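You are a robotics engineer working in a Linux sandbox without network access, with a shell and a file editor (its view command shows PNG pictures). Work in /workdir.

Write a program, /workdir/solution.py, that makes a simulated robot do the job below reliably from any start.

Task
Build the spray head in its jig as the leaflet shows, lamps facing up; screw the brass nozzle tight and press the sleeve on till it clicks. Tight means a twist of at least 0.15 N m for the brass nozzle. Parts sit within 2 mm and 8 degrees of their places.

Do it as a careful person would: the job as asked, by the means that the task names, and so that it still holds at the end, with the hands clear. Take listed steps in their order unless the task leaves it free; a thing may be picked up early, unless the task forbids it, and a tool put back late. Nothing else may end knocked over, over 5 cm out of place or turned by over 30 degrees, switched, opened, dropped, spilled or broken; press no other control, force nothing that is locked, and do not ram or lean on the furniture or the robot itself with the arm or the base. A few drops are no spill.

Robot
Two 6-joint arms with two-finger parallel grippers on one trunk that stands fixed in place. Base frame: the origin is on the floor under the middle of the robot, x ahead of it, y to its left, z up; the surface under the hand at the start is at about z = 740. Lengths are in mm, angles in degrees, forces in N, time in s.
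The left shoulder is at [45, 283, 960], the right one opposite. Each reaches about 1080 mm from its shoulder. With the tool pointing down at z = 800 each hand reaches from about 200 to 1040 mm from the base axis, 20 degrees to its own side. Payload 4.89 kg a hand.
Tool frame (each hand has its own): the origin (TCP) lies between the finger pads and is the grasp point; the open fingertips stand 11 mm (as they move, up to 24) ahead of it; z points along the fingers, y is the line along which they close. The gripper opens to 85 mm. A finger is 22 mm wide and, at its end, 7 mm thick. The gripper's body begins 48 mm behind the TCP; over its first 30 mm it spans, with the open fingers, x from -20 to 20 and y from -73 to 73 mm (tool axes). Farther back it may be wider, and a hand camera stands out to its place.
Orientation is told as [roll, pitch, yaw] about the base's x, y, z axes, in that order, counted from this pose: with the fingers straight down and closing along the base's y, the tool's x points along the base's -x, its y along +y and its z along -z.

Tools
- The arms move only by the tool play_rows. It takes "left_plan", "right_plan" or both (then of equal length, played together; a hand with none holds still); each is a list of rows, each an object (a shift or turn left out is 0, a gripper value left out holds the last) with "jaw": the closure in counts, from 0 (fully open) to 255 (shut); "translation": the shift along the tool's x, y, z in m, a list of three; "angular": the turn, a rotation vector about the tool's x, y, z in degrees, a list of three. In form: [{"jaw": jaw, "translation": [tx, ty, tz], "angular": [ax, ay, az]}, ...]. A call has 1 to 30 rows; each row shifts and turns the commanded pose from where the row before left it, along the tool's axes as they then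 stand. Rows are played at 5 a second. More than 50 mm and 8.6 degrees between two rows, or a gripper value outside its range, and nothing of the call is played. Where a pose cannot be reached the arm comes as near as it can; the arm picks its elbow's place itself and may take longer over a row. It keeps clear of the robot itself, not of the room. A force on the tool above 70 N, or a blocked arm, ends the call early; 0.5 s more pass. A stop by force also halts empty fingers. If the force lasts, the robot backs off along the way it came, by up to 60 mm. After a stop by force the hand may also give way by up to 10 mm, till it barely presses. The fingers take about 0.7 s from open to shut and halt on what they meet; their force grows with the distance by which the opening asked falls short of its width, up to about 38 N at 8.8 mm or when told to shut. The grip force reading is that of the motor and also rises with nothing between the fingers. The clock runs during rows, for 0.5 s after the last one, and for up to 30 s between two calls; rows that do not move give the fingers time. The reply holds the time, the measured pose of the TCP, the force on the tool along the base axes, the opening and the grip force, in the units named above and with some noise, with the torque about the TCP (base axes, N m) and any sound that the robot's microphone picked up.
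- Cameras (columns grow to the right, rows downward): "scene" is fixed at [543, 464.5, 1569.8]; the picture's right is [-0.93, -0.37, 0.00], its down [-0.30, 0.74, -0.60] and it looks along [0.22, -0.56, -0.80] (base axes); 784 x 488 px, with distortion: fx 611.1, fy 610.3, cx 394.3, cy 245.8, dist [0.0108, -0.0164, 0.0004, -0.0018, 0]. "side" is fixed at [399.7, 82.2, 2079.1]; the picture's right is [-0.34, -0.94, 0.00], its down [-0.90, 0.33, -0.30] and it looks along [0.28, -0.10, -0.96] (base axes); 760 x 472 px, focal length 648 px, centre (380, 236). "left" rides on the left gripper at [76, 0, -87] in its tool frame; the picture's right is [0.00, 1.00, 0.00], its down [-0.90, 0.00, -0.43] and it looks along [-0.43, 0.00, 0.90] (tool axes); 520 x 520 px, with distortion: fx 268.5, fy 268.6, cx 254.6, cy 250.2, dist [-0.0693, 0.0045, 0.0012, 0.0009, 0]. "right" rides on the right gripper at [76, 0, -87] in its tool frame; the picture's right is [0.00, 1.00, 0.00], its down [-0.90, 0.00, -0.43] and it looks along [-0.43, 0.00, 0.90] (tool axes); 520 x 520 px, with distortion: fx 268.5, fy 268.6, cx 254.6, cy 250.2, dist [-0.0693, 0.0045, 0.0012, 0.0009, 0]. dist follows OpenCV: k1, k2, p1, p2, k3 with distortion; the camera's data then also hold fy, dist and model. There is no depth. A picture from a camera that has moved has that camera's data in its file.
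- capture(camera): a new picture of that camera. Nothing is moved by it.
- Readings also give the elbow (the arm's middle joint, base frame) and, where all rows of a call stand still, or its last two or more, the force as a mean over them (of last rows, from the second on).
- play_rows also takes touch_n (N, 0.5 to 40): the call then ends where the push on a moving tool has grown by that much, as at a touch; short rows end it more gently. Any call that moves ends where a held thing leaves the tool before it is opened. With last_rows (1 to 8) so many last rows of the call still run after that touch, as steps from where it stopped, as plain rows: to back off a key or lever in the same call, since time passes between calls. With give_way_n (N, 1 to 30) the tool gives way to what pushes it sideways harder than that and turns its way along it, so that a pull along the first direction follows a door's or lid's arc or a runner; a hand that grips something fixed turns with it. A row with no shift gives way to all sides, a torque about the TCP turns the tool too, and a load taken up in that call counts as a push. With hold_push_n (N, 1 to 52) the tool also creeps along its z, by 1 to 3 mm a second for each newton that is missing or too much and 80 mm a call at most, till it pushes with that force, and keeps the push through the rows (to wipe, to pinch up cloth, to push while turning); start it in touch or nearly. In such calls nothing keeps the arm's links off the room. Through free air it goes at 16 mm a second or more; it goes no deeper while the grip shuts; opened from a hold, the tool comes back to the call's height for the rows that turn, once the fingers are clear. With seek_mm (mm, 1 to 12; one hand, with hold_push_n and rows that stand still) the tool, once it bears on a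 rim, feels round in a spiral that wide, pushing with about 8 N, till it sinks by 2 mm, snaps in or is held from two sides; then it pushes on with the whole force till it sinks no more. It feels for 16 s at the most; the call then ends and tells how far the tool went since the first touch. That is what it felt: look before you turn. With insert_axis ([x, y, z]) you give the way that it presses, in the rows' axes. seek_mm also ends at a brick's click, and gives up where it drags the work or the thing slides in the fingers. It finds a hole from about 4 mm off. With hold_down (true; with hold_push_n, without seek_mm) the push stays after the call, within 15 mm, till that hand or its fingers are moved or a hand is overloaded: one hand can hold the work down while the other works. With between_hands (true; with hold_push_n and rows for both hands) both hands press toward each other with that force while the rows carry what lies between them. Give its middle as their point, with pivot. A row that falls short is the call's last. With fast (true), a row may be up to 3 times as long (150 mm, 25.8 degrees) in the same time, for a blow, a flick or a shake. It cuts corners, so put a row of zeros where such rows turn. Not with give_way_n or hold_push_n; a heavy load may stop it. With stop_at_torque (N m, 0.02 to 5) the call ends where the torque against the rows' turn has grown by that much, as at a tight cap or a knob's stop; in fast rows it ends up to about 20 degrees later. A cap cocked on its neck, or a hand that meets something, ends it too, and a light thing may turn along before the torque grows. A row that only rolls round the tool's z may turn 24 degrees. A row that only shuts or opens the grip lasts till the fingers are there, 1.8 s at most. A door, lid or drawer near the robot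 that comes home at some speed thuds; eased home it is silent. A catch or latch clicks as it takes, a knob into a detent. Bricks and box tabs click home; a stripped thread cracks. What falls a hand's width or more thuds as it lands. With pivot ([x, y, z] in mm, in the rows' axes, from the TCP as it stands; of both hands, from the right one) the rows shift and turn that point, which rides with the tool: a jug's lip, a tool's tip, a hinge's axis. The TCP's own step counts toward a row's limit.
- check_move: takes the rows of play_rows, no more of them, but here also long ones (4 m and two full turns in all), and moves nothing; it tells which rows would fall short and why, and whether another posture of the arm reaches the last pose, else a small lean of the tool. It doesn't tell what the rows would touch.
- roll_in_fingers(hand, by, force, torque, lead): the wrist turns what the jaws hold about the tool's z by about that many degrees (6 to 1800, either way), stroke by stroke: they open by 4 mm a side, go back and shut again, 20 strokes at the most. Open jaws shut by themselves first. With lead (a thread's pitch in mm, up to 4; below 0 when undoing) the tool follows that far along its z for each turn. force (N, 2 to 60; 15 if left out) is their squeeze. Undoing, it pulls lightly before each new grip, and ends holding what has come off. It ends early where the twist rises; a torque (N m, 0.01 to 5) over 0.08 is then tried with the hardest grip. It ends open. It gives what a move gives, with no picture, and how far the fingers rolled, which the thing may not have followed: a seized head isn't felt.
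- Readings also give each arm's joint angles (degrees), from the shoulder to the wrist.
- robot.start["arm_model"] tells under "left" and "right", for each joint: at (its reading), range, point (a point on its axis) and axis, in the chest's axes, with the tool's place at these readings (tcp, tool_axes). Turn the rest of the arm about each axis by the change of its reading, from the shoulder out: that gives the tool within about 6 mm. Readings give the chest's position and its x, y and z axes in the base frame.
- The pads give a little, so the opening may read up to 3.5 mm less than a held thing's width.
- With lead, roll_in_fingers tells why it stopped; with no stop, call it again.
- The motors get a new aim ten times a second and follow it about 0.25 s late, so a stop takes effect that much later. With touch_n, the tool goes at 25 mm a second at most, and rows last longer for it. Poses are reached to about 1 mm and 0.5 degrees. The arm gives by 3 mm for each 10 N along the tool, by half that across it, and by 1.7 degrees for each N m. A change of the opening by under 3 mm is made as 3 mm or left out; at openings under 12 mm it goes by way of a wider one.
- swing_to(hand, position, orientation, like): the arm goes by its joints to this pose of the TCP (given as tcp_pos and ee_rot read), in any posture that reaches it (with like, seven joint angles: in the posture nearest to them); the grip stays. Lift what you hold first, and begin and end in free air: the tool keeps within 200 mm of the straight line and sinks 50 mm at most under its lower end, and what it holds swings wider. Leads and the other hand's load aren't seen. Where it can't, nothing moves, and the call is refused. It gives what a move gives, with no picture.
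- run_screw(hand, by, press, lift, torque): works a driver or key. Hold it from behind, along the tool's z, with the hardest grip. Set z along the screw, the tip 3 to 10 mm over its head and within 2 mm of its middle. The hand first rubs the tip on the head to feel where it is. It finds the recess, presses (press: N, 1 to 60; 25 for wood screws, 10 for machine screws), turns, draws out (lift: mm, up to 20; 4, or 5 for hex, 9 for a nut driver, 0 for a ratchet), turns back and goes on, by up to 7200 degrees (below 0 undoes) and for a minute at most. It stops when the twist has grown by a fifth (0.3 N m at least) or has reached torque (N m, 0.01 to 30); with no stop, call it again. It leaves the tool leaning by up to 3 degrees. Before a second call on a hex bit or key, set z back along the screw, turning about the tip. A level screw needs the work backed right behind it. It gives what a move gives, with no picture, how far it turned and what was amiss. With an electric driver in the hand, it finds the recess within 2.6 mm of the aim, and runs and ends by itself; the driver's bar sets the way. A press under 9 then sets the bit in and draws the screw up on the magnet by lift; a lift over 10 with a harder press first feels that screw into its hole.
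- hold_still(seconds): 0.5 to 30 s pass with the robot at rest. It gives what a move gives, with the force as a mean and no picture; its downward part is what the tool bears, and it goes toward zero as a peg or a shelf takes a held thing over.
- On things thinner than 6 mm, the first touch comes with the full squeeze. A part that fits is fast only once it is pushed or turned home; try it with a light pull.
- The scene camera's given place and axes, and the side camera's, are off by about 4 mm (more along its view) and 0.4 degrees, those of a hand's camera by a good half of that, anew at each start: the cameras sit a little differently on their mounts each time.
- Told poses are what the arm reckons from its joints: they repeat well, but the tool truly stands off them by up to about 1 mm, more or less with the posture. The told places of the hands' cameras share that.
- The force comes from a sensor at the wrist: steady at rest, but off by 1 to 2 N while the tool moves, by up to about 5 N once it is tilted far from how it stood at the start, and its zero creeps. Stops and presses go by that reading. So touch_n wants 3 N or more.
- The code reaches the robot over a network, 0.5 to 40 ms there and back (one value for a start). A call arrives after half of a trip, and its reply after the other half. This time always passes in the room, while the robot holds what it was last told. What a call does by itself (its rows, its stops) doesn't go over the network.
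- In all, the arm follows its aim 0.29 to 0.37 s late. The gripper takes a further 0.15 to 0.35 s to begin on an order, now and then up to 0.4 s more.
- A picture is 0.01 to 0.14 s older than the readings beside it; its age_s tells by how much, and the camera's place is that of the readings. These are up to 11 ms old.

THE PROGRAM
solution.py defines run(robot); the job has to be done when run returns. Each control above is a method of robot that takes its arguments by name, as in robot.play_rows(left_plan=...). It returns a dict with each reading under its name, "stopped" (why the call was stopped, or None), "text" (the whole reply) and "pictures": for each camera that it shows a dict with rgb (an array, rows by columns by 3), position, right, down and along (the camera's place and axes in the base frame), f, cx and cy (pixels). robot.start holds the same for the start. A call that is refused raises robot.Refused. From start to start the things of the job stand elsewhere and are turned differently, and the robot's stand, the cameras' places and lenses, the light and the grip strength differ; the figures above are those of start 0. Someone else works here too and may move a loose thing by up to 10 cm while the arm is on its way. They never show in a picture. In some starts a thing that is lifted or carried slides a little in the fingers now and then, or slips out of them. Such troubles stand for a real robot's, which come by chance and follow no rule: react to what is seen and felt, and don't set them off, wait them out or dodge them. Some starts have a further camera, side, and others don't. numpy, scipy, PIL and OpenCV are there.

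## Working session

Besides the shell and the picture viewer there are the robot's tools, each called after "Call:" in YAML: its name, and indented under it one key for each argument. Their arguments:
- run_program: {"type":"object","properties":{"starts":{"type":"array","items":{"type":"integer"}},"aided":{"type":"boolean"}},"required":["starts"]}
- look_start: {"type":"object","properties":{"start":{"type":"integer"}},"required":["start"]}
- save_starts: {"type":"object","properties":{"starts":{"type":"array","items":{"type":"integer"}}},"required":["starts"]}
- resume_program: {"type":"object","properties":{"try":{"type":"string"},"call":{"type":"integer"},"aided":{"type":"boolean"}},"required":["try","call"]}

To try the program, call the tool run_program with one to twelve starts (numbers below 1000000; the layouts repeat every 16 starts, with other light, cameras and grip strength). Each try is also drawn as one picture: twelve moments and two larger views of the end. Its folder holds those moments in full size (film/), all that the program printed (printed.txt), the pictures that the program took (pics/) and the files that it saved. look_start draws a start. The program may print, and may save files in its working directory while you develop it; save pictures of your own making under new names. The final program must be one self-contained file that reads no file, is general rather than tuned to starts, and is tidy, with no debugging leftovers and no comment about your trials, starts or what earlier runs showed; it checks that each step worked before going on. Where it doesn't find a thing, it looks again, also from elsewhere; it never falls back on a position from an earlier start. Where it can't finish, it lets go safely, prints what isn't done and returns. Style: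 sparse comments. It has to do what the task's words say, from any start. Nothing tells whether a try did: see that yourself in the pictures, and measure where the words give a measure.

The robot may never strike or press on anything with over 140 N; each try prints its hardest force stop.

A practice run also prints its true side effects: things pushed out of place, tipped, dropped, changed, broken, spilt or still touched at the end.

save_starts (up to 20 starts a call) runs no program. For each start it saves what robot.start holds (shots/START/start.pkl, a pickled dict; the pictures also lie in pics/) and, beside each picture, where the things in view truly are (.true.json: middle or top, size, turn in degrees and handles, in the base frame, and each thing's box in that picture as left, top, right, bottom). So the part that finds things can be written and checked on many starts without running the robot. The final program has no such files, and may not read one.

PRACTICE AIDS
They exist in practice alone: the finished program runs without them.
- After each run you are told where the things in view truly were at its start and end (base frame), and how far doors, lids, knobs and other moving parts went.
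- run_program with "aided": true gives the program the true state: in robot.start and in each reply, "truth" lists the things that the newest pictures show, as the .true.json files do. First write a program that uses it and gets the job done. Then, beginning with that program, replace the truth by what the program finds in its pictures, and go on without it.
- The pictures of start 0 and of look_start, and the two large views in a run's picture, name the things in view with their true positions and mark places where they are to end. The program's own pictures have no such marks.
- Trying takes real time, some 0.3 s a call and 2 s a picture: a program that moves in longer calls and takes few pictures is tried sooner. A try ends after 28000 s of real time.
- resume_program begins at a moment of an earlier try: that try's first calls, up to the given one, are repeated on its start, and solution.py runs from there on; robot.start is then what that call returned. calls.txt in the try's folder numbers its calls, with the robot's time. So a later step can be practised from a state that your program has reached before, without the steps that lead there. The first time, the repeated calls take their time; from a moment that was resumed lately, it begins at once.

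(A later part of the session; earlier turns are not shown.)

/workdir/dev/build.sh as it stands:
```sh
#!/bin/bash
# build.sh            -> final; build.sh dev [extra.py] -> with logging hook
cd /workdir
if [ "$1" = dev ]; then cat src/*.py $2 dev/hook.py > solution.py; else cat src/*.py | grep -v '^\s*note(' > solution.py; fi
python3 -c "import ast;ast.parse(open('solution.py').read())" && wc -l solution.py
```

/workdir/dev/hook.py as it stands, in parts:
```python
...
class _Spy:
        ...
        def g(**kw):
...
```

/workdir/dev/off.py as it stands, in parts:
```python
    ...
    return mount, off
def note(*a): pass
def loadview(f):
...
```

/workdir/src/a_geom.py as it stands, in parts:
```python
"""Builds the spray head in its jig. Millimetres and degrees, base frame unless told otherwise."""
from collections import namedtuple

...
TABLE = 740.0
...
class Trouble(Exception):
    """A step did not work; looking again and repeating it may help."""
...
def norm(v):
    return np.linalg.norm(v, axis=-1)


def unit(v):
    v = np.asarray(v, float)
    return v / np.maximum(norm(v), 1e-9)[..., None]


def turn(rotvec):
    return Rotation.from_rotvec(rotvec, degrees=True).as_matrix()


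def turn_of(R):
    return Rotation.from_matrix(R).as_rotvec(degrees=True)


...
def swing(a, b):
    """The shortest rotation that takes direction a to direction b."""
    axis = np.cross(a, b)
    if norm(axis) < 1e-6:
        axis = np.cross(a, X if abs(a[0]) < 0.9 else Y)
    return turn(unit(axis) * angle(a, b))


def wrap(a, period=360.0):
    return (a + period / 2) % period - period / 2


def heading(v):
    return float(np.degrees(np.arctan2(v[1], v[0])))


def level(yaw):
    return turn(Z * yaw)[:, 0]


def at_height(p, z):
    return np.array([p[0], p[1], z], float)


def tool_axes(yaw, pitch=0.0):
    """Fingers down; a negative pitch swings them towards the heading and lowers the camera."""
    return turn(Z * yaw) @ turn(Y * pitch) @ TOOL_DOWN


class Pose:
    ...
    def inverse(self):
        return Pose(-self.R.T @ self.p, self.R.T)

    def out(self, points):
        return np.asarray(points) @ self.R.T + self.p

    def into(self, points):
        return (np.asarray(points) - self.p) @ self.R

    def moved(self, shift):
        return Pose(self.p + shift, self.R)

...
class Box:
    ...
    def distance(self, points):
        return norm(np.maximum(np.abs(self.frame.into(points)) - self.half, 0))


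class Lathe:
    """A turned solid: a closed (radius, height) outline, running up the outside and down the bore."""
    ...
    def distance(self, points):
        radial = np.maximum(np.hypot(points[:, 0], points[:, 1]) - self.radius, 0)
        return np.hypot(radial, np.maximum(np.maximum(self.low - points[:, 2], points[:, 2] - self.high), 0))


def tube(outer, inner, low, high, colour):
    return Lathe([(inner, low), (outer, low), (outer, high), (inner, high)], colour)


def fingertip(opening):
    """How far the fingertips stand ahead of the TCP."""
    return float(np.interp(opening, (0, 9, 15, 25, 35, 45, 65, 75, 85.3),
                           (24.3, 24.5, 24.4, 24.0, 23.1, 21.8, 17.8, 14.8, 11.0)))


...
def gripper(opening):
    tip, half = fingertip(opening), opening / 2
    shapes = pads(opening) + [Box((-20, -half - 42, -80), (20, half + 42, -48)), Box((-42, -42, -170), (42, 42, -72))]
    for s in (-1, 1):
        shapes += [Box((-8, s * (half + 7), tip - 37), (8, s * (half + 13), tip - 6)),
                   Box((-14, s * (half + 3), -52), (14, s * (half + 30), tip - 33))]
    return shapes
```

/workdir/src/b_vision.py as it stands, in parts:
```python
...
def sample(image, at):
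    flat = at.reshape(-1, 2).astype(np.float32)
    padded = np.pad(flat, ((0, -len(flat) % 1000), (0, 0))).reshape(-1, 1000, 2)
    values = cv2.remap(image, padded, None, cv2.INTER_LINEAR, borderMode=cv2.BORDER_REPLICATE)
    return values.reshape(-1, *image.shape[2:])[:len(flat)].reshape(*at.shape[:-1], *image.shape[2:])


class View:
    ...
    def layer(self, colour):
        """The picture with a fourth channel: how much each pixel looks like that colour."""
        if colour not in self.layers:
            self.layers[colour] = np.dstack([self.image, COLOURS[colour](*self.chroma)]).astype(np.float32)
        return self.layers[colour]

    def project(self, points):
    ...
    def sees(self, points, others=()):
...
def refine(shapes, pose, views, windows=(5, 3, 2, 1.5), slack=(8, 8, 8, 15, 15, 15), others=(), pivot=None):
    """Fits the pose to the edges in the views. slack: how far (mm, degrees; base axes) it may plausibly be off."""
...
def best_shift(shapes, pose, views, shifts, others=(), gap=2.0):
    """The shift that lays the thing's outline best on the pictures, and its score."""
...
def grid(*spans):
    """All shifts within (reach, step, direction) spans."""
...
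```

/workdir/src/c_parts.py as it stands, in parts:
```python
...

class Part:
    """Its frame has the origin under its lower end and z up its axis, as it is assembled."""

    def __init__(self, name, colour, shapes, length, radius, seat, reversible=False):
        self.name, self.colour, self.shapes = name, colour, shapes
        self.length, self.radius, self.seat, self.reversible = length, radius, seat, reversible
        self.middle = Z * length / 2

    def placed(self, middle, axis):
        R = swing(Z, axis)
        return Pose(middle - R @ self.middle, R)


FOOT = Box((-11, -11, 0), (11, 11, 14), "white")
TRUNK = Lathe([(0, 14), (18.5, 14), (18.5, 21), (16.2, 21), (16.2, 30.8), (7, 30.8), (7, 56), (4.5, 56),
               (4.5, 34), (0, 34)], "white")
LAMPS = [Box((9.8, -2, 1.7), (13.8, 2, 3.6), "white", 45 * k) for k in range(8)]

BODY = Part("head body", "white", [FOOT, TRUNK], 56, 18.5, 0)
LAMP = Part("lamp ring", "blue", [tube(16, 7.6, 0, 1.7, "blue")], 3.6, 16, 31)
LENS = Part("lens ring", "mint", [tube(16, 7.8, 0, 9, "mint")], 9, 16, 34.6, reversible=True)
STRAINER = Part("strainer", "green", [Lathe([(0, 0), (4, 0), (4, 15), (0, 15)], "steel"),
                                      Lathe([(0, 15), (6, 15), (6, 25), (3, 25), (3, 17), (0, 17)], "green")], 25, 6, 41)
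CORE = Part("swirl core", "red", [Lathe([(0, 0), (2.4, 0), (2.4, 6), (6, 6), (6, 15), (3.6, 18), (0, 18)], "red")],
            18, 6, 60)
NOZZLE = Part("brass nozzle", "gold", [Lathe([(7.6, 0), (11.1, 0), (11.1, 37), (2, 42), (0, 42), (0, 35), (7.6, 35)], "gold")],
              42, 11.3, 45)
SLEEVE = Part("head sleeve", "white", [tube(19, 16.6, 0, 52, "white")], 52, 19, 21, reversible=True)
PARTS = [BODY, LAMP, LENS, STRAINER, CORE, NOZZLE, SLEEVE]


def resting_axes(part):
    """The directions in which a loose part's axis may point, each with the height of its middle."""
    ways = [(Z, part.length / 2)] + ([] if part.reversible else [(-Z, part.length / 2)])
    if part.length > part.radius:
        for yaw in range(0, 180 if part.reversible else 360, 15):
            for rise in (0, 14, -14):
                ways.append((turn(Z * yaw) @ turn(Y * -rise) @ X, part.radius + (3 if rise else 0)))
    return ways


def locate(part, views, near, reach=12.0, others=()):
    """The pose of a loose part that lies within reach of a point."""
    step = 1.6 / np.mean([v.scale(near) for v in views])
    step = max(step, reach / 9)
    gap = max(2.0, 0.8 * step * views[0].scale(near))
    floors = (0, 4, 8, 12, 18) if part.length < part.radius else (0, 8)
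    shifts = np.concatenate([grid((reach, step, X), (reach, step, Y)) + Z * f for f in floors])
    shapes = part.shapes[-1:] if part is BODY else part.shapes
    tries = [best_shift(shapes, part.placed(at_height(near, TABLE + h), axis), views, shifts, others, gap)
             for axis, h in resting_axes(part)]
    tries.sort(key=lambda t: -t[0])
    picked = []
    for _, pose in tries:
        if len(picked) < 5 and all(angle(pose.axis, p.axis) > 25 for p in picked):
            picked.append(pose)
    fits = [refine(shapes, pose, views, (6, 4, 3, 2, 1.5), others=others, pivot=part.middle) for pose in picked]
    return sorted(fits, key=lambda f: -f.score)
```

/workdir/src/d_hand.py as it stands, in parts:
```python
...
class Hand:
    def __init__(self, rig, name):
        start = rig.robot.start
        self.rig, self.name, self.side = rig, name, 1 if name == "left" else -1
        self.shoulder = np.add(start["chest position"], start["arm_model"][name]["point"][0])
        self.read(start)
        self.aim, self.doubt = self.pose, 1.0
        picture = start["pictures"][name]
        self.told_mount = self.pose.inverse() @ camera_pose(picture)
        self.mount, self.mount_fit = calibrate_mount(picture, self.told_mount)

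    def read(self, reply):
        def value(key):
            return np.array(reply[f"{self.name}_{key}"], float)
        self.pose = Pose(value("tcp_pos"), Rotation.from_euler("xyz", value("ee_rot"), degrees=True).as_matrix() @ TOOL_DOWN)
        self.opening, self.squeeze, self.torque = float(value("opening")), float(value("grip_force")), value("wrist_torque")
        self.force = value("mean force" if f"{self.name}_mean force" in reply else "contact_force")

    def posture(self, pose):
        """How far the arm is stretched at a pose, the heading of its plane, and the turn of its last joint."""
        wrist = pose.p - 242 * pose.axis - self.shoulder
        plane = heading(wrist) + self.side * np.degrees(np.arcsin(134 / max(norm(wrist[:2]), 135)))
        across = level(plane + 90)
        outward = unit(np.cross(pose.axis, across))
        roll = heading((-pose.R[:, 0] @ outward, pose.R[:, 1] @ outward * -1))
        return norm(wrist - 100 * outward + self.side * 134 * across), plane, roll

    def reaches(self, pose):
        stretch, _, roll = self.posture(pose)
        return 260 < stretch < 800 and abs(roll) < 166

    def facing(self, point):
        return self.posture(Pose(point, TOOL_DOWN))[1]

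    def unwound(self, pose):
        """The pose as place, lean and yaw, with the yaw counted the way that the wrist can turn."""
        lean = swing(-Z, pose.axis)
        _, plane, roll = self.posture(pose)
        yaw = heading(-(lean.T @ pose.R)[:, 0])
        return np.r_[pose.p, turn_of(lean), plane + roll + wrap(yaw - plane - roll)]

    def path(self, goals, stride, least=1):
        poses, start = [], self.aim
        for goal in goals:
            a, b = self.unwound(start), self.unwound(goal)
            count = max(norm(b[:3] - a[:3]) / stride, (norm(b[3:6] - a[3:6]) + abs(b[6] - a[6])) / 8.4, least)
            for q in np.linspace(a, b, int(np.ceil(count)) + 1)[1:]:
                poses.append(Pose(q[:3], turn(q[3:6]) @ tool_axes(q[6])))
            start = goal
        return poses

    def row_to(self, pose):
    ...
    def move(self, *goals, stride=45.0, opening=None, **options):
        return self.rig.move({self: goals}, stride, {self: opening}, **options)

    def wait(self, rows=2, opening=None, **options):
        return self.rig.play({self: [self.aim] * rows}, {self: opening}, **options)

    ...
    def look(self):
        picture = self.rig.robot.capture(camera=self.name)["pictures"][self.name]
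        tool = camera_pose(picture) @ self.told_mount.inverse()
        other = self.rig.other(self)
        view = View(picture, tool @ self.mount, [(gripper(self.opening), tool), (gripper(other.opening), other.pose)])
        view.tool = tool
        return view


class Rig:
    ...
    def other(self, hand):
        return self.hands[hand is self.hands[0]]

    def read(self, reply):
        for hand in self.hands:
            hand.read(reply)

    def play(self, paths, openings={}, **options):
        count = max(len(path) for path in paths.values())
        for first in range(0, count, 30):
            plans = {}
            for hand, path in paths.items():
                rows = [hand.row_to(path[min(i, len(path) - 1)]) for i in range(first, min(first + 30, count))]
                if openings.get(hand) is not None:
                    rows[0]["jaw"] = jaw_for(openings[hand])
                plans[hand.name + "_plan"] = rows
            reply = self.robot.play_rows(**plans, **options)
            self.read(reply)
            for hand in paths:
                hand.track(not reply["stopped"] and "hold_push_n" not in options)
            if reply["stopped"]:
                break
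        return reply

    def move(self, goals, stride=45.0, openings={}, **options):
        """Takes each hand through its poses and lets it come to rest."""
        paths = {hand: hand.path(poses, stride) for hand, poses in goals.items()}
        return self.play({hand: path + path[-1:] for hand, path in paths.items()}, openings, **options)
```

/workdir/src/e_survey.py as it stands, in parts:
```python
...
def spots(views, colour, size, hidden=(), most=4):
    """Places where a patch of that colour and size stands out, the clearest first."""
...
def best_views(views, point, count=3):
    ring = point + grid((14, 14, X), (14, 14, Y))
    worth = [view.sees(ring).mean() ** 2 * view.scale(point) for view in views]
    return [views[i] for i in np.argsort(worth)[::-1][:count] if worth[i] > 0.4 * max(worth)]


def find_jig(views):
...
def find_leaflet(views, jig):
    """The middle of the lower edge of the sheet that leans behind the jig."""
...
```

View /tmp/b.png

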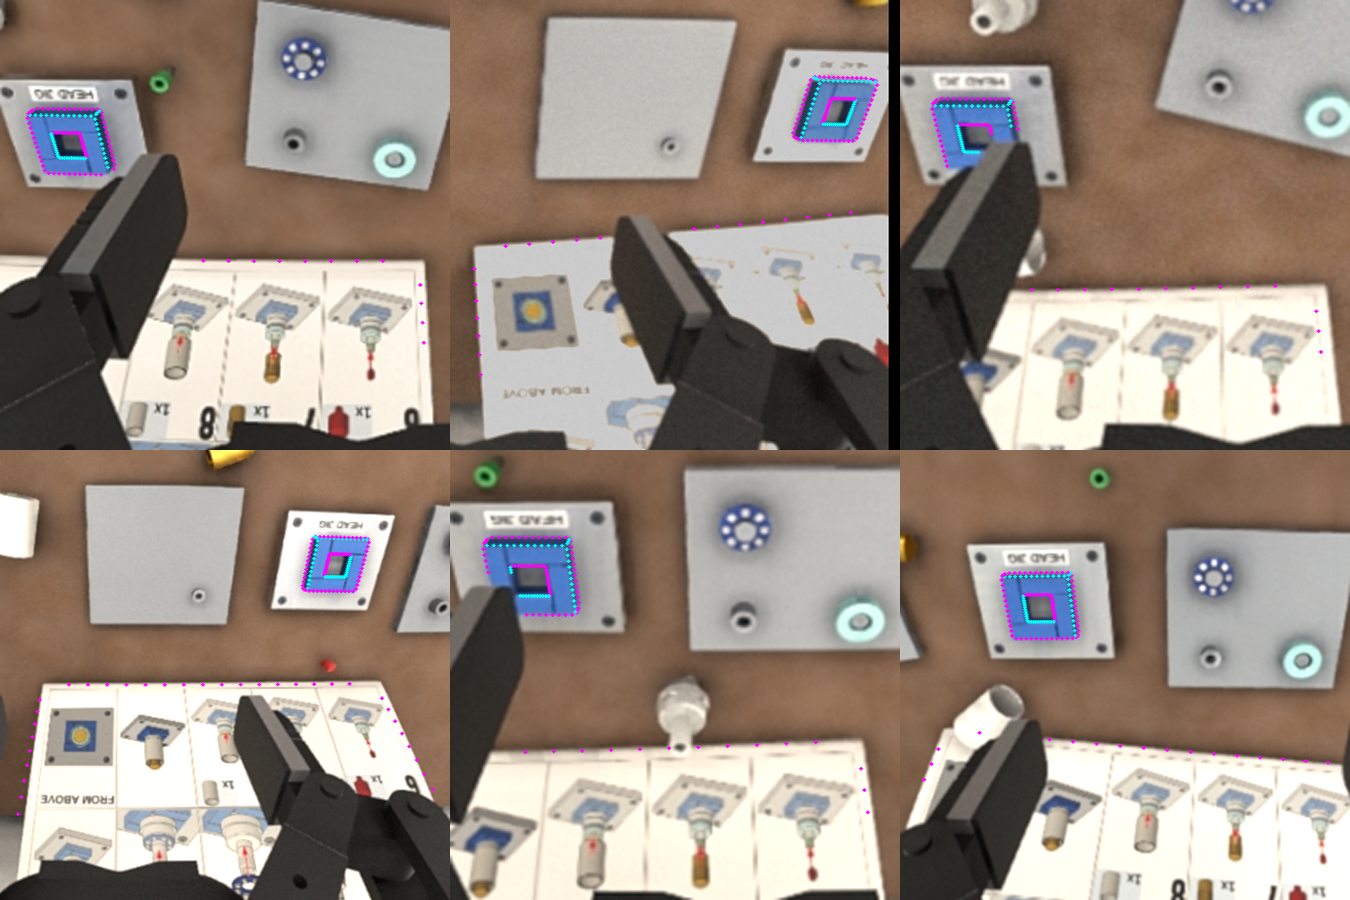

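```bash
cd /workdir; python3 - <<'EOF'
s=open('src/c_parts.py').read()
a=s.index('class Part:'); b=s.index('def resting_axes')
s=s[:a]+'''class Part:
    """Its frame has the origin under its lower end and z up its axis, as it is assembled.

    band: the stretch to grip, of the given width; fingers: the lowest that a finger may reach beside it;
    entry, seat: its height over the pocket's floor where the close fit begins, and where it ends up.
    """

    def __init__(self, name, colour, shapes, length, radius, band, width, fingers, entry, seat, reversible=False):
        self.name, self.colour, self.shapes, self.length, self.radius = name, colour, shapes, length, radius
        self.band, self.width, self.fingers, self.entry, self.seat = band, width, fingers, entry, seat
        self.reversible = reversible
        self.middle = Z * length / 2
        self.round = [s for s in shapes if isinstance(s, Lathe)]
        profile = np.concatenate([np.linspace(s.outline[:-1], s.outline[1:], 5).reshape(-1, 2) for s in self.round])
        self.skin = np.unique(np.round([level(a) * r + Z * h for r, h in profile for a in range(0, 360, 30)]), axis=0)

    def placed(self, middle, axis):
        R = swing(Z, axis)
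        return Pose(middle - R @ self.middle, R)


FOOT = Box((-11, -11, 0), (11, 11, 14), "white")
TRUNK = Lathe([(0, 14), (18.5, 14), (18.5, 21), (16.2, 21), (16.2, 30.8), (7, 30.8), (7, 56), (4.5, 56),
               (4.5, 34), (0, 34)], "white")
LAMPS = [Box((9.8, -2, 1.7), (13.8, 2, 3.6), "white", 45 * k) for k in range(8)]

BODY = Part("head body", "white", [FOOT, TRUNK], 56, 18.5, band=(35, 56), width=14, fingers=33.5, entry=10, seat=0)
LAMP = Part("lamp ring", "blue", [tube(16, 7.6, 0, 1.7, "blue")], 3.6, 16,
            band=(-1.5, 3.6), width=32, fingers=-6, entry=56, seat=31)
LENS = Part("lens ring", "mint", [tube(16, 7.8, 0, 9, "mint")], 9, 16,
            band=(1, 9), width=32, fingers=-3, entry=56, seat=34.6, reversible=True)
STRAINER = Part("strainer", "green", [Lathe([(0, 0), (4, 0), (4, 15), (0, 15)], "steel"),
                                      Lathe([(0, 15), (6, 15), (6, 25), (3, 25), (3, 17), (0, 17)], "green")], 25, 6,
                band=(17, 25), width=12, fingers=6, entry=56, seat=41)
CORE = Part("swirl core", "red", [Lathe([(0, 0), (2.4, 0), (2.4, 6), (6, 6), (6, 15), (3.6, 18), (0, 18)], "red")], 18, 6,
            band=(8, 15), width=12, fingers=-3, entry=66, seat=60)
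NOZZLE = Part("brass nozzle", "gold", [Lathe([(7.6, 0), (11.1, 0), (11.1, 37), (2, 42), (0, 42), (0, 35), (7.6, 35)], "gold")],
              42, 11.3, band=(14, 37), width=22.4, fingers=7, entry=56, seat=45)
SLEEVE = Part("head sleeve", "white", [tube(19, 16.6, 0, 52, "white")], 52, 19,
              band=(20, 52), width=38, fingers=13, entry=44, seat=21, reversible=True)
PARTS = [BODY, LAMP, LENS, STRAINER, CORE, NOZZLE, SLEEVE]


'''+s[b:]
s=s.replace("shapes = part.shapes[-1:] if part is BODY else part.shapes","shapes = part.round")
open('src/c_parts.py','w').write(s)
EOF
cat > src/f_grip.py <<'EOF'


# ---------------------------------------------------------------- room to move, and grips

CAMERA_AND_WRIST = [Box((54, -25, -116), (100, 25, -68)), Box((30, -10, -135), (70, 10, -95)), Box((-48, -48, -300), (48, 48, -150))]
Grip = namedtuple("Grip", "cost hand tool opening")


@lru_cache(None)
def hand_shapes(opening):
    return gripper(opening) + CAMERA_AND_WRIST


@lru_cache(None)
def hand_corners(opening):
    signs = np.array(list(product((-1, 1), repeat=3)))
    return np.array([s.frame.out(signs * s.half) for s in hand_shapes(opening)])


def finger_room(tool, opening, points):
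    """The gap from the fingers to the nearest of the points, and that from the rest of the hand to them or the table."""
    local = tool.into(points)
    local = local[(np.abs(local[:, :2]) < 130).all(1) & (local[:, 2] > -330) & (local[:, 2] < 55)]
    gaps = np.array([s.distance(local).min(initial=30.0) for s in hand_shapes(round(opening))])
    above = tool.out(hand_corners(round(opening)))[..., 2].min(1) - TABLE
    slim = [0, 1, 4, 6]
    return gaps[slim].min(), np.delete(np.minimum(gaps, above), slim).min()


def wrist_room(hand, tool, points):
    wrist = tool.p - 242 * tool.axis
    across = level(hand.posture(tool)[1] + 90)
    joint = wrist - 100 * unit(np.cross(tool.axis, across))
    balls = [(wrist + joint) / 2, joint, joint + 70 * hand.side * across, joint + 140 * hand.side * across]
    return min(min(norm(points - b).min(), b[2] - TABLE) for b in balls) - 62


def pad_place(part, pose, R, floor, to_insert):
    """The tool's pose that lays the pads best on the part's band, and the length of their contact."""
    tip, middle = fingertip(part.width), np.mean(part.band)
    heights = np.arange(part.band[0] - 20, part.band[1], 0.5) + 0.25
    spots_on_pad = grid((10, 1, X), (13, 0.5, Z)) + Z * (tip - 13)
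    axis = R.T @ pose.axis
    line = spots_on_pad[:, None] + (heights - middle)[:, None] * axis
    covered = (np.abs(line[..., 0]) < 11) & (line[..., 2] < tip) & (line[..., 2] > tip - 37)
    contact = 0.5 * covered[:, heights > part.band[0]].sum(1)
    places = pose.out(Z * middle) - spots_on_pad @ R.T
    corners = places[:, None] + np.array([(x, s * (part.width / 2 + 7), tip) for x in (-11, 11) for s in (-1, 1)]) @ R.T
    allowed = corners[..., 2].min(1) > floor + 1.2
    if to_insert or part is BODY:
        allowed &= ~covered[:, heights < part.band[0]].any(1) & (pose.into(corners)[..., 2].min(1) > part.fingers)
    worth = np.minimum(contact, 22) - 0.15 * np.abs(spots_on_pad[:, 0]) - 0.02 * np.abs(spots_on_pad[:, 2] - tip + 8)
    best = np.argmax(np.where(allowed, worth, -99))
    return Pose(places[best], R), contact[best] * allowed[best]


def over_board(tool, opening, views, hidden):
    """The share of the fingertips that would come down on a kitting board."""
    ends = [(x, s * (opening / 2 + y), fingertip(opening)) for x in (-12, -6, 0, 6, 12) for y in (-3, 3, 9) for s in (-1, 1)]
    ends = tool.out(ends)
    ends = ends[ends[:, 2] < TABLE + 9.5]
    if not len(ends) or not views:
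        return 0.0
    ends[:, 2] = TABLE + 8
    grey = [np.where(v.sees(ends, hidden), sample(v.layer("white"), v.project(ends))[:, 3], np.nan) for v in views]
    return float((np.fmin.reduce(grey) > 0.5).sum() / 10)


def grips(hands, part, pose, pitches, obstacles, views=(), to_insert=True):
    """Ways to take a part, the best first. pitches: angles between the fingers and the part's axis, each with a cost."""
    found, lowest = [], pose.out(part.skin)[:, 2].min()
    upright = abs(pose.axis[2]) > 0.8
    for flip in (np.eye(3), turn(X * 180))[:1 + part.reversible]:
        pose = pose @ Pose(part.middle - flip @ part.middle, flip)
        top_side = 0 if upright else heading(pose.R.T @ Z)
        spins = range(0, 360, 10) if upright else [top_side + k for k in (0, 180, -12, 12, -24, 24)]
        for (pitch, cost), spin in product(pitches, spins):
            R = pose.R @ tool_axes(spin, pitch)
            if R[2, 2] > -0.5:
                continue
            for floor in (TABLE, TABLE + 8):
                if floor < lowest - 5 and floor == TABLE:
                    continue
                tool, contact = pad_place(part, pose, R, floor, to_insert)
                able = [h for h in hands if h.reaches(tool) and h.reaches(tool @ Pose(-Z * 60))]
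                if contact < 2.5 or not able:
                    break
                board = over_board(tool, part.width + 10, views, [(part.round, pose)]) if floor == TABLE else 0
                for play in (16, 9):
                    gaps = np.min([finger_room(tool @ Pose(-Z * back), part.width + play, obstacles) for back in (0, 25, 55)], axis=0)
                    tight = 1.5 * max(0, 5 - gaps[0]) ** 2 + 0.3 * max(0, 16 - gaps[1]) ** 1.5 + (16 - play) * 0.4
                    for hand in able:
                        wrist = wrist_room(hand, tool, obstacles)
                        stretch, _, roll = hand.posture(tool)
                        if gaps[0] > 0.5 and gaps[1] > 4 and wrist > 5:
                            found.append(Grip(cost + tight + 0.2 * max(0, 30 - wrist) + 25 * min(board, 1) + 24 / contact + 25 * abs(R[2, 1])
                                              + abs(roll) / 40 + 0.1 * max(0, stretch - 760) + max(0, -hand.side * tool.p[1]) / 25,
                                              hand, tool, part.width + play))
                    if gaps[0] > 5:
                        break
                if not board:
                    break
    return sorted(found, key=lambda g: g.cost)
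EOF
sed -i 's/^from collections import namedtuple/from collections import namedtuple\nfrom functools import lru_cache\nfrom itertools import product/' src/a_geom.py
cat > src/g_job.py <<'EOF'


# ---------------------------------------------------------------- the job

Held = namedtuple("Held", "part pose")
SURVEYS = [((830, 215), (590, 170)), ((700, 400), (720, 130), (880, 330), (450, 300))]


class Job:
    def __init__(self, robot):
        self.rig = Rig(robot)
        self.hands = self.rig.hands
        self.jig = self.leaflet = None
        self.loose, self.built = {}, {}

    # ------------------------------------------------------------ moving about

    def obstacles(self, without=None):
        sheet = grid((210, 12, Y), (144, 12, Z)) + Z * 144
        plate, frame = grid((50, 5, X), (55, 5, Y)), grid((26, 4.3, X), (26, 4.3, Y)) + Z * 10
        cloud = [self.leaflet.out(sheet), self.jig.out(plate), self.jig.out(frame)]
        cloud += [pose.out(part.skin) for part, pose in {**self.loose, **self.built}.items() if part is not without]
        return np.concatenate(cloud)

    def room(self, hand, tool, points, opening):
        gap = min(*finger_room(tool, opening, points), wrist_room(hand, tool, points))
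        gap = min(gap, tool.out(hand_corners(round(opening)))[..., 2].min() - TABLE - 25)
        if hand.held:
            part, pose = hand.held.part, tool @ hand.held.pose
            local = pose.into(points)
            gap = min(gap, pose.out(part.skin)[:, 2].min() - TABLE - 25, *(s.distance(local).min() for s in part.round))
        return gap

    def route(self, hand, goal, opening=None):
        """The lowest clear way to a pose: up, across and down."""
        points, start = self.obstacles(), hand.aim
        opening = max(hand.opening, opening or 0)
        for height in range(int(min(start.p[2], goal.p[2])), 1100, 15):
            ends = [Pose(at_height(p.p, max(height, p.p[2])), p.R) for p in (start, goal)]
            if all(self.room(hand, p, points, opening) > 14 for p in [ends[0]] + hand.path(ends[1:], 25, ends[0])):
                return ends + [goal]
        raise Trouble("no clear way for the arm")

    def travel(self, hand, goal, opening=None):
        reply = hand.move(*self.route(hand, goal, opening), opening=opening)
        if reply["stopped"] or norm(hand.pose.p - goal.p) > 8:
            raise Trouble(f"the {hand.name} arm did not get to its place")

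    def park(self, *hands):
        homes = {h: Pose((470, 400 * h.side, 980), tool_axes(0)) for h in hands}
        routes = {h: self.route(h, home, 85) for h, home in homes.items() if norm(h.pose.p - home.p) > 20}
        if routes:
            self.rig.move(routes, openings=dict.fromkeys(routes, 85.3))

    def viewpoint(self, hand, tool):
        """The nearest pose, drawn back and up from this one, that is free and within reach."""
        points, back = self.obstacles(), unit(at_height(hand.shoulder - tool.p, 0))
        for rise, away in sorted(product(range(0, 121, 20), range(0, 181, 20)), key=sum):
            pose = tool.moved(back * away + Z * rise)
            if hand.reaches(pose) and self.room(hand, pose, points, 85) > 18:
                return pose
        raise Trouble("no place to look from")

    # ------------------------------------------------------------ looking for things

    def fixtures(self):
        return [([LEAFLET], self.leaflet), ([JIG_PLATE, JIG], self.jig)] + [(p.round, pose) for p, pose in self.built.items()]

    def survey(self, stations):
        views = []
        self.rig.move({h: [Pose(at_height(h.aim.p, max(h.aim.p[2], 1000)), h.aim.R)] for h in self.hands if h.aim.p[2] < 960})
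        for x, y in stations:
            self.rig.move({h: [Pose((x, y * h.side, 1030 if x > 850 else 1000), tool_axes(0))] for h in self.hands},
                          openings=dict.fromkeys(self.hands, 85.3))
            views += [h.look() for h in self.hands]
        if self.jig is None:
            fit = find_jig(views)
            if fit is None or fit.share < 0.7:
                return
            self.jig = Pose(at_height(fit.pose.p, TABLE + 12), turn(Z * heading(fit.pose.R[:, 0])))
            self.leaflet = find_leaflet(views, self.jig)
            note("jig", self.jig.p, fit.score, "leaflet", self.leaflet.p)
        self.loose = {}
        for part in PARTS:
            if part not in self.built:
                fit = self.search(part, views)
                if fit:
                    self.loose[part] = fit.pose

    def search(self, part, views, reach=22):
        fits = []
        for spot in spots(views, part.colour, 2 * part.radius, self.fixtures(), 5 if part.colour == "white" else 3):
            some = best_views(views, spot)
            if some:
                fits.append(locate(part, some, spot, reach, self.fixtures())[0])
                if fits[-1].score > 0.36 and fits[-1].share > 0.8 and part.colour != "white":
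                    break
        best = max(fits, key=lambda f: f.score, default=None)
        note("search", part.name, [(round(f.score, 2), round(f.share, 2)) for f in fits], best and best.pose.out(part.middle), best and best.pose.axis, _truth.get(part.name, {}).get("centre"))
        return best if best and best.score > 0.15 else None

    def inspect(self, part):
        """Looks closely, from two sides, where the part was last seen."""
        spot = self.loose[part].out(part.middle)
        hand = min(self.hands, key=lambda h: norm(h.shoulder - spot))
        self.park(self.rig.other(hand))
        yaw, views = hand.facing(spot), []
        sides = sorted((-60, 60), key=lambda s: norm(spot + s * level(yaw + 90) - hand.pose.p))
        for side in sides:
            tool = Pose(at_height(spot - 20 * level(yaw) + side * level(yaw + 90), TABLE + 115), tool_axes(yaw, -20))
            self.travel(hand, self.viewpoint(hand, tool), 85.3)
            views.append(hand.look())
        fit = locate(part, views, spot, 12, self.fixtures())[0]
        note("inspect", part.name, fit.score, fit.share, fit.pose.out(part.middle), fit.pose.axis, _truth.get(part.name, {}).get("centre"))
        if fit.score < 0.22 or fit.share < 0.6:
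            fit = self.search(part, views)
            if fit:
                self.loose[part] = fit.pose
            else:
                del self.loose[part]
            return None
        self.loose[part] = fit.pose
        return views

    def find(self, part):
        surveys = iter(SURVEYS * 2)
        for _ in range(8):
            if part in self.loose:
                views = self.inspect(part)
                if views:
                    return views
            else:
                stations = next(surveys, None)
                if stations is None:
                    break
                self.survey(stations)
        raise Trouble(f"the {part.name} is nowhere to be seen")

    # ------------------------------------------------------------ taking parts

    def top(self):
        """The height of what stands in the jig, over the pocket's floor."""
        return max([10] + [p.seat + p.length for p in self.built])

    def over_jig(self, hand, held, height):
        """The tool's pose that holds a part upright over the jig, with the wrist towards its own arm."""
        centre = self.built.get(BODY, self.jig).p
        yaw = hand.facing(centre) - heading(held.pose.R.T @ Y) + 90
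        if held.part is BODY:
            yaw += wrap(heading(self.jig.R[:, 0]) - yaw, 90)
        return Pose(at_height(centre, self.jig.p[2] + height), turn(Z * yaw)) @ held.pose.inverse()

    def holding(self, part, pose, tool):
        """How a part would sit in a hand; one that fits both ways up is taken with its upper end towards the wrist."""
        inside = tool.inverse() @ pose
        if part.reversible and inside.axis[2] > 0:
            inside = inside @ Pose(2 * part.middle, turn(X * 180))
        return Held(part, inside)

    def direct_grips(self, part, pose, views=()):
        if abs(pose.axis[2]) > 0.8:
            pitches = [(0, 0), (-12, 4), (-24, 8), (-36, 13)]
        else:
            pitches = [(-45, 0), (-52, 2), (-38, 2), (-58, 5)]
        found = []
        for grip in grips(self.hands, part, pose, pitches, self.obstacles(part), views):
            held = self.holding(part, pose, grip.tool)
            ends = [self.over_jig(grip.hand, held, h) for h in (part.seat, self.top() + 30)]
            if all(grip.hand.reaches(end) for end in ends):
                askew = abs(wrap(heading(ends[0].R[:, 1]) - 90 - grip.hand.facing(self.jig.p)))
                found.append(grip._replace(cost=grip.cost + askew / 4))
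        return sorted(found, key=lambda g: g.cost)

    def take(self, part, grip, views):
        hand, pose = grip.hand, self.loose[part]
        inside = grip.tool.inverse() @ pose
        self.park(self.rig.other(hand))
        back = next((b for b in range(35, 100, 10)
                     if self.room(hand, grip.tool @ Pose(-Z * b), self.obstacles(), grip.opening) > 6), 60)
        self.travel(hand, grip.tool @ Pose(-Z * back), grip.opening)
        view = hand.look()
        _, near = best_shift(part.round, pose, [view], grid((5, 0.7, X), (5, 0.7, Y)), self.fixtures())
        fit = refine(part.round, near, [view], (3, 2, 1.5), (3, 3, 0.3, 1, 1, 2), self.fixtures(), part.middle)
        shift = at_height(fit.pose.out(part.middle) - pose.out(part.middle), 0)
        note("pregrasp", hand.name, grip.cost, back, fit.score, fit.share, shift, _truth.get(part.name, {}).get("centre"))
        if fit.score < 0.18 or fit.share < 0.5:
            raise Trouble(f"the {part.name} is no longer where it was")
        tool = grip.tool.moved(shift)
        self.loose[part] = pose.moved(shift)
        hand.move(tool @ Pose(-Z * back), tool, stride=5, touch_n=6)
        short = -tool.into(hand.pose.p)[2]
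        if short > 3:
            hand.move(tool @ Pose(-Z * back))
            raise Trouble(f"the fingers met something beside the {part.name}")
        hand.wait(2, opening=0)
        gripped = hand.pose
        note("gripped", hand.opening, hand.squeeze, short)
        if not -4.5 < hand.opening - part.width < 2:
            hand.wait(2, opening=grip.opening)
            hand.move(tool @ Pose(-Z * back))
            raise Trouble(f"the {part.name} was not gripped")
        held = self.holding(part, self.loose.pop(part), gripped)
        hand.held = Held(part, held.pose.moved(-Y * held.pose.out(Z * np.mean(part.band))[1]))
        hand.move(hand.aim.moved(Z * 30), stride=10)

    # ------------------------------------------------------------ fitting parts

    def watch(self, hand, height):
        """Brings the other hand's camera to look across the working hand's own."""
        watcher = self.rig.other(hand)
        yaw = heading(hand.aim.R[:, 1]) - 90 + 85 * hand.side
        R = tool_axes(yaw, -35)
        eye = self.jig.p + Z * (height + 75) - 190 * level(yaw)
        self.travel(watcher, self.viewpoint(watcher, Pose(eye - R @ watcher.mount.p, R)), 85.3)

    def stack(self):
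        return [(p.round, pose) for p, pose in self.built.items()] + [([JIG], self.jig)]

    def aligned_views(self, hand, landmark, others):
        """Pictures from both hands, each camera shifted so that it shows the landmark exactly where it is known to be."""
        shapes, pose = landmark
        views = [hand.look(), self.rig.other(hand).look()]
        for view in views:
            shifts = grid((5, 0.7, view.camera.R[:, 0]), (5, 0.7, view.camera.R[:, 1]))
            _, near = best_shift(shapes, pose, [view], shifts, others)
            fit = refine(shapes, near, [view], (3, 2, 1.5, 1.5), (1.5, 1.5, 1.5, 0.02, 0.02, 0.02), others)
            note("  align", view.index, fit.score, fit.share, fit.count, fit.pose.p - pose.p)
            view.camera = view.camera.moved(pose.p - fit.pose.p)
        return views

    def landmark(self, part):
        if part is BODY:
            return ([JIG], self.jig), []
        guide = STRAINER if part is CORE else BODY
        return (guide.round, self.built[guide]), [s for s in self.stack() if s[0] is not guide.round]

    def measure_held(self, hand):
        """Where the held part is, seen against what it has to fit."""
        part, guess = hand.held.part, hand.pose @ hand.held.pose
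        landmark, others = self.landmark(part)
        views = self.aligned_views(hand, landmark, others + [(part.shapes, guess)])
        _, near = best_shift(part.shapes, guess, views, grid((4, 1, X), (4, 1, Y), (4, 1, Z)), self.stack())
        fit = refine(part.shapes, near, views, (4, 3, 2, 1.5, 1.5), (3, 3, 3, 4, 4, 4), self.stack(), part.middle)
        note("  held", fit.score, fit.share, fit.count, "off", fit.pose.p - guess.p, turn_of(fit.pose.R @ guess.R.T), "rel", fit.pose.p - landmark[1].p, fit.pose.axis)
        if fit.score < 0.18 or fit.share < 0.5:
            raise Trouble(f"the {part.name} is not seen in the fingers")
        hand.held = Held(part, hand.pose.inverse() @ fit.pose)
        return fit.pose

    def centred(self, hand, height):
        """The tool's pose that holds its part straight over its place, at a height over the pocket's floor."""
        part, now = hand.held.part, hand.aim @ hand.held.pose
        R = swing(now.axis, Z) @ now.R
        if part is BODY:
            R = turn(Z * wrap(heading(self.jig.R[:, 0]) - heading(R[:, 0]), 90)) @ R
        return Pose(at_height(self.landmark(part)[0][1].p, self.jig.p[2] + height), R) @ hand.held.pose.inverse()

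    def height(self, hand):
        return (hand.pose @ hand.held.pose).p[2] - self.jig.p[2]

    def insert(self, hand):
        part = hand.held.part
        self.travel(hand, self.over_jig(hand, hand.held, self.top() + 12))
        self.watch(hand, part.entry)
        self.measure_held(hand)
        for attempt in range(4):
            hand.move(self.centred(hand, self.height(hand)), self.centred(hand, part.entry + 4), stride=5, touch_n=6)
            self.measure_held(hand)
            hand.move(self.centred(hand, part.entry + 3), self.centred(hand, part.seat - 1.5), stride=2, touch_n=6)
            note("  inserted", self.height(hand), part.seat, hand.force)
            if self.height(hand) < part.entry - 3 or part is NOZZLE:
                break
            hand.move(hand.aim.moved(Z * 5), stride=5)
        return hand.pose @ hand.held.pose

    def let_go(self, hand):
        part = hand.held.part
        hand.wait(2, opening=part.width + 12)
        hand.held = None
        hand.move(hand.aim @ Pose(-Z * 55), stride=15)

    def seen_seated(self, hand, part, guess):
        landmark, others = self.landmark(BODY if part is BODY else LAMP)
        views = self.aligned_views(hand, landmark, others + [(part.shapes, guess)])
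        _, near = best_shift(part.round, guess, views, grid((1, 1, X), (1, 1, Y), (8, 0.7, Z)), self.stack())
        fit = refine(part.round, near, views, (3, 2, 1.5, 1.5), (1, 1, 2, 3, 3, 3), self.stack(), part.middle)
        note("  seated", fit.score, fit.share, fit.count, fit.pose.p - self.jig.p, fit.pose.axis, _truth.get(part.name, {}))
        return fit

    def fit_part(self, part):
        views = self.find(part)
        if part is BODY:
            tries = [refine(part.shapes, self.loose[part] @ Pose((0, 0, 0), turn(Z * yaw)), views, (3, 2, 1.5), (1, 1, 1, 1, 1, 10))
                     for yaw in range(0, 90, 15)]
            note("foot", [(round(heading(f.pose.R[:, 0]) % 90), round(f.score, 3)) for f in tries], _truth[part.name]["yaw"] % 90)
            self.loose[part] = max(tries, key=lambda f: f.score).pose
        found = self.direct_grips(part, self.loose[part], views)
        note("grips", len(found), [round(g.cost, 1) for g in found[:4]])
        grip = found[0]
        self.take(part, grip, views)
        guess = self.insert(grip.hand)
        self.let_go(grip.hand)
        fit = self.seen_seated(grip.hand, part, guess)
        self.built[part] = Pose(fit.pose.p)
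        self.park(self.rig.other(grip.hand))
EOF
python3 - <<'EOF'
s=open('/workdir/src/d_hand.py').read()
s=s.replace('''    def path(self, goals, stride, least=1):
        poses, start = [], self.aim
        for goal in goals:
            a, b = self.unwound(start), self.unwound(goal)
            count = max(norm(b[:3] - a[:3]) / stride, (norm(b[3:6] - a[3:6]) + abs(b[6] - a[6])) / 8.4, least)
            for q in np.linspace(a, b, int(np.ceil(count)) + 1)[1:]:
                poses.append(Pose(q[:3], turn(q[3:6]) @ tool_axes(q[6])))
            start = goal
        return poses
''','''    def path(self, goals, stride, start=None):
        poses, start = [], start or self.aim
        for goal in goals:
            a, b = self.unwound(start), self.unwound(goal)
            count = max(norm(b[:3] - a[:3]) / stride, (norm(b[3:6] - a[3:6]) + abs(b[6] - a[6])) / 8.4)
            for q in np.linspace(a, b, int(np.ceil(count - 1e-3)) + 1)[1:]:
                poses.append(Pose(q[:3], turn(q[3:6]) @ tool_axes(q[6])))
            start = goal
        return poses or [start]
''')
s=s.replace("self.aim, self.doubt = self.pose, 1.0\n        picture","self.aim, self.doubt, self.held = self.pose, 1.0, None\n        picture")
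s=s.replace('''        count = max(len(path) for path in paths.values())
''','''        count, reply = max(map(len, paths.values()), default=0), None
''')
s=s.replace("pose.R[:, 1] @ outward * -1","-pose.R[:, 1] @ outward")
s=s.replace("(gripper(self.opening), tool), (gripper(other.opening), other.pose)","(gripper(self.opening), tool), (gripper(other.opening), other.pose)")
open('/workdir/src/d_hand.py','w').write(s)
EOF
cat > dev/e5.py <<'EOF'

def run(robot):
    job = Job(robot)
    job.survey(SURVEYS[0])
    for part in PARTS[:6]:
        job.fit_part(part)
    print('ok')
EOF
sed -i 's/^def note(\*a): pass/def note(*a): pass\n_truth = {}/' dev/off.py
cat > /tmp/t.py <<'EOF'
exec(open('/workdir/dev/off.py').read())
class R: pass
r=R(); r.start=pickle.load(open('/workdir/shots/0/start.pkl','rb'))
job=Job(r)
job.jig=Pose((832,-6,752)); job.leaflet=Pose((971,57,740),LEAFLET_LEAN)
job.loose={BODY:BODY.placed(np.array([729,-52,768.]),Z),LAMP:LAMP.placed(np.array([761,179,760.]),Z),LENS:LENS.placed(np.array([844,245,756.]),Z),
 STRAINER:STRAINER.placed(np.array([778,76,752.5]),Z),CORE:CORE.placed(np.array([810,-115,746.]),level(-100)),NOZZLE:NOZZLE.placed(np.array([698,75,751.3]),level(130)),SLEEVE:SLEEVE.placed(np.array([630,-372,759.]),level(30))}
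for p in PARTS:
    t=time.time(); g=job.direct_grips(p,job.loose[p])
    print(p.name,len(g),'%.1f'%(time.time()-t))
    for x in g[:2]:
        h=job.holding(p,job.loose[p],x.tool); e=job.over_jig(x.hand,h,p.seat)
        print('   %.1f'%x.cost,x.hand.name,x.tool.p,x.tool.axis,'inside',h.pose.p,h.pose.axis,x.opening,'place',e.p,x.hand.unwound(e)[3:],np.round(x.hand.posture(e)))
    t=time.time(); print([q.p for q in job.route(g[0].hand,g[0].tool@Pose(-Z*45),g[0].opening)],time.time()-t)
EOF
python3 /tmp/t.py
```

```text
head body 237 1.7
   1.3 right [729.   -52.   799.42] [ 0.  0. -1.] inside [ 0.    0.   59.42] [ 0.  0. -1.] 30 place [832.    -6.   811.42] [ 0.  0.  0. 20.] [771.  19.   1.]
   3.4 left [729.   -52.   799.42] [ 0.  0. -1.] inside [ 0.    0.   59.42] [ 0.  0. -1.] 30 place [832.    -6.   811.42] [  0.   0.   0. -20.] [777. -20.   0.]
[array([ 606.5, -232.9, 1038. ]), array([729.  , -52.  , 844.42]), array([729.  , -52.  , 844.42])] 0.03715920448303223
lamp ring 171 1.4
   4.4 left [761.   179.   780.12] [ 0.  0. -1.] inside [ 0.    0.   21.92] [ 0.  0. -1.] 48 place [832.    -6.   804.92] [  0.     0.     0.   -20.15] [776. -20.  -0.]
   4.6 left [761.   179.   780.12] [ 0.  0. -1.] inside [ 0.    0.   21.92] [ 0.  0. -1.] 48 place [832.    -6.   804.92] [  0.     0.     0.   -20.15] [776. -20.  -0.]
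[array([ 508.2,  235.2, 1040.4]), array([761.  , 179.  , 825.12]), array([761.  , 179.  , 825.12])] 0.029079437255859375
lens ring 121 1.2
   3.1 left [844.   245.   775.87] [ 0.  0. -1.] inside [ 0.    0.   24.37] [ 0.  0. -1.] 48 place [832.    -6.   810.97] [  0.     0.     0.   -20.15] [777. -20.  -0.]
   3.2 left [844.   245.   775.87] [ 0.  0. -1.] inside [ 0.    0.   24.37] [ 0.  0. -1.] 48 place [832.    -6.   810.97] [  0.     0.     0.   -20.15] [777. -20.  -0.]
[array([ 508.2,  235.2, 1040.4]), array([844.  , 245.  , 820.87]), array([844.  , 245.  , 820.87])] 0.04102063179016113
strainer 208 1.5
   3.1 left [778.    76.   781.45] [ 0.  0. -1.] inside [ 0.    0.   41.45] [ 0.  0. -1.] 28 place [832.    -6.   834.45] [  0.     0.     0.   -20.15] [780. -20.   0.]
   3.1 left [778.    76.   781.45] [ 0.  0. -1.] inside [ 0.    0.   41.45] [ 0.  0. -1.] 28 place [832.    -6.   834.45] [  0.     0.     0.   -20.15] [780. -20.  -0.]
[array([ 508.2,  235.2, 1040.4]), array([778.  ,  76.  , 826.45]), array([778.  ,  76.  , 826.45])] 0.03329658508300781
swirl core 4 0.0
   6.0 right [ 807.73 -127.87  766.47] [ 0.12  0.7  -0.71] inside [ 1.13  0.   30.08] [-0.71 -0.   -0.71] 28 place [812.69 -12.8  834.07] [ 14.95 -42.44   0.    19.41] [604.  19.   0.]
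   8.2 right [ 807.31 -130.25  765.03] [ 0.14  0.78 -0.62] inside [ 0.08  0.   31.01] [-0.62 -0.   -0.79] 28 place [814.05 -12.32 836.49] [ 12.63 -35.84   0.    19.41] [619.  19.   0.]
[array([ 606.5, -232.9, 1038. ]), array([ 802.2 , -159.21,  798.29]), array([ 802.2 , -159.21,  798.29])] 0.030853986740112305
brass nozzle 8 0.1
   4.9 left [688.24  86.63 766.22] [ 0.45 -0.54 -0.71] inside [15.03  0.   36.14] [-0.71  0.   -0.71] 38.4 place [817.99  -0.86 833.18] [-15.5  -42.24   0.   -20.15] [615. -20.  -0.]
   6.8 left [688.76  86.01 767.19] [ 0.4  -0.47 -0.79] inside [18.09  0.   34.3 ] [-0.79  0.   -0.62] 38.4 place [817.08  -0.52 832.38] [-17.92 -48.82   0.   -20.15] [606. -20.   0.]
[array([ 508.2,  235.2, 1040.4]), array([667.79, 111.  , 798.04]), array([667.79, 111.  , 798.04])] 0.03849983215332031
head sleeve 6 0.1
   1.4 right [ 647.67 -361.8   769.4 ] [-0.61 -0.35 -0.71] inside [25.46  0.   40.17] [-0.71 -0.   -0.71] 54 place [822.19  -9.46 819.4 ] [ 14.95 -42.44   0.    19.41] [615.  19.   0.]
   3.4 right [ 648.7  -361.2   768.06] [-0.68 -0.39 -0.62] inside [22.16  0.   43.08] [-0.62 -0.   -0.79] 54 place [823.46  -9.01 820.59] [ 12.63 -35.84   0.    19.41] [629.  19.  -0.]
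[array([ 606.5, -232.9, 1038. ]), array([ 675.23, -345.89,  801.22]), array([ 675.23, -345.89,  801.22])] 0.0235443115234375
```

```bash
cd /workdir; dev/build.sh dev dev/e5.py
```

```text
1215 solution.py
```

Call:
run_program:
  starts: [0,7]
  aided: true

```text
start 0: the program ran to its end; ended at 267 s after 146 calls; force stops 0; side effects: none; picture: runs/007_start0/film.png
truly, at the start (base frame, mm): head body middle [729.0, -52.0, 768.0], turned 79.0 degrees; lamp ring middle [761.0, 179.0, 760.0], turned -99.0 degrees; lens ring middle [844.0, 245.0, 756.0], turned -99.0 degrees; strainer middle [778.0, 76.0, 752.0], turned 70.0 degrees; swirl core middle [810.0, -115.0, 746.0], turned 82.0 degrees; brass nozzle middle [698.0, 75.0, 751.0], turned 128.0 degrees; head sleeve middle [630.0, -372.0, 759.0], turned -121.0 degrees; kitting board middle [708.0, -173.0, 747.0], turned -87.0 degrees; kitting board middle [802.0, 211.0, 752.0], turned -99.0 degrees
truly, at the end (base frame, mm): head body middle [833.0, -5.0, 780.0], turned 90.0 degrees; lamp ring middle [832.0, -5.0, 786.0], turned -115.0 degrees; lens ring middle [833.0, -6.0, 792.0], turned -118.0 degrees; strainer middle [833.0, -6.0, 805.0], turned 66.0 degrees; swirl core middle [834.0, -6.0, 821.0], turned -24.0 degrees; brass nozzle middle [833.0, -5.0, 822.0], turned 157.0 degrees; head sleeve middle [630.0, -372.0, 759.0], turned -121.0 degrees; kitting board middle [802.0, 211.0, 752.0], turned -99.0 degrees; kitting board middle [708.0, -173.0, 747.0], turned -87.0 degrees; leaflet middle [1066.0, 68.0, 873.0], turned -89.0 degrees
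ok

start 7: the program crashed; ended at 63 s after 33 calls; force stops 0; side effects: none; picture: runs/007_start7/film.png
truly, at the start (base frame, mm): head body middle [698.0, 435.0, 768.0], turned -137.0 degrees; lamp ring middle [611.0, 195.0, 760.0], turned -77.0 degrees; lens ring middle [664.0, 287.0, 756.0], turned -77.0 degrees; strainer middle [601.0, -43.0, 752.0], turned -26.0 degrees; swirl core middle [823.0, 293.0, 749.0], turned 133.0 degrees; brass nozzle middle [627.0, 96.0, 751.0], turned 86.0 degrees; head sleeve middle [611.0, -180.0, 759.0], turned 50.0 degrees; kitting board middle [733.0, -80.0, 747.0], turned -90.0 degrees; kitting board middle [638.0, 240.0, 752.0], turned -77.0 degrees; leaflet middle [961.0, 9.0, 873.0], turned -85.0 degrees
truly, at the end (base frame, mm): head body middle [733.0, 95.0, 780.0], turned -180.0 degrees; lamp ring middle [611.0, 195.0, 760.0], turned -77.0 degrees; lens ring middle [664.0, 287.0, 756.0], turned -77.0 degrees; strainer middle [601.0, -43.0, 752.0], turned -26.0 degrees; swirl core middle [823.0, 293.0, 749.0], turned 133.0 degrees; brass nozzle middle [627.0, 96.0, 751.0], turned 86.0 degrees; head sleeve middle [611.0, -180.0, 759.0], turned 50.0 degrees; kitting board middle [638.0, 240.0, 752.0], turned -77.0 degrees; kitting board middle [733.0, -80.0, 747.0], turned -90.0 degrees; leaflet middle [961.0, 9.0, 873.0], turned -85.0 degrees
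Traceback (most recent call last):
  File "solution.py", line 1215, in run
    _run(_spy[0])
    ~~~~^^^^^^^^^
  File "solution.py", line 1168, in run
    job.fit_part(part)
    ~~~~~~~~~~~~^^^^^^
  File "solution.py", line 1156, in fit_part
    grip = found[0]
           ~~~~~^^^
IndexError: list index out of range
```

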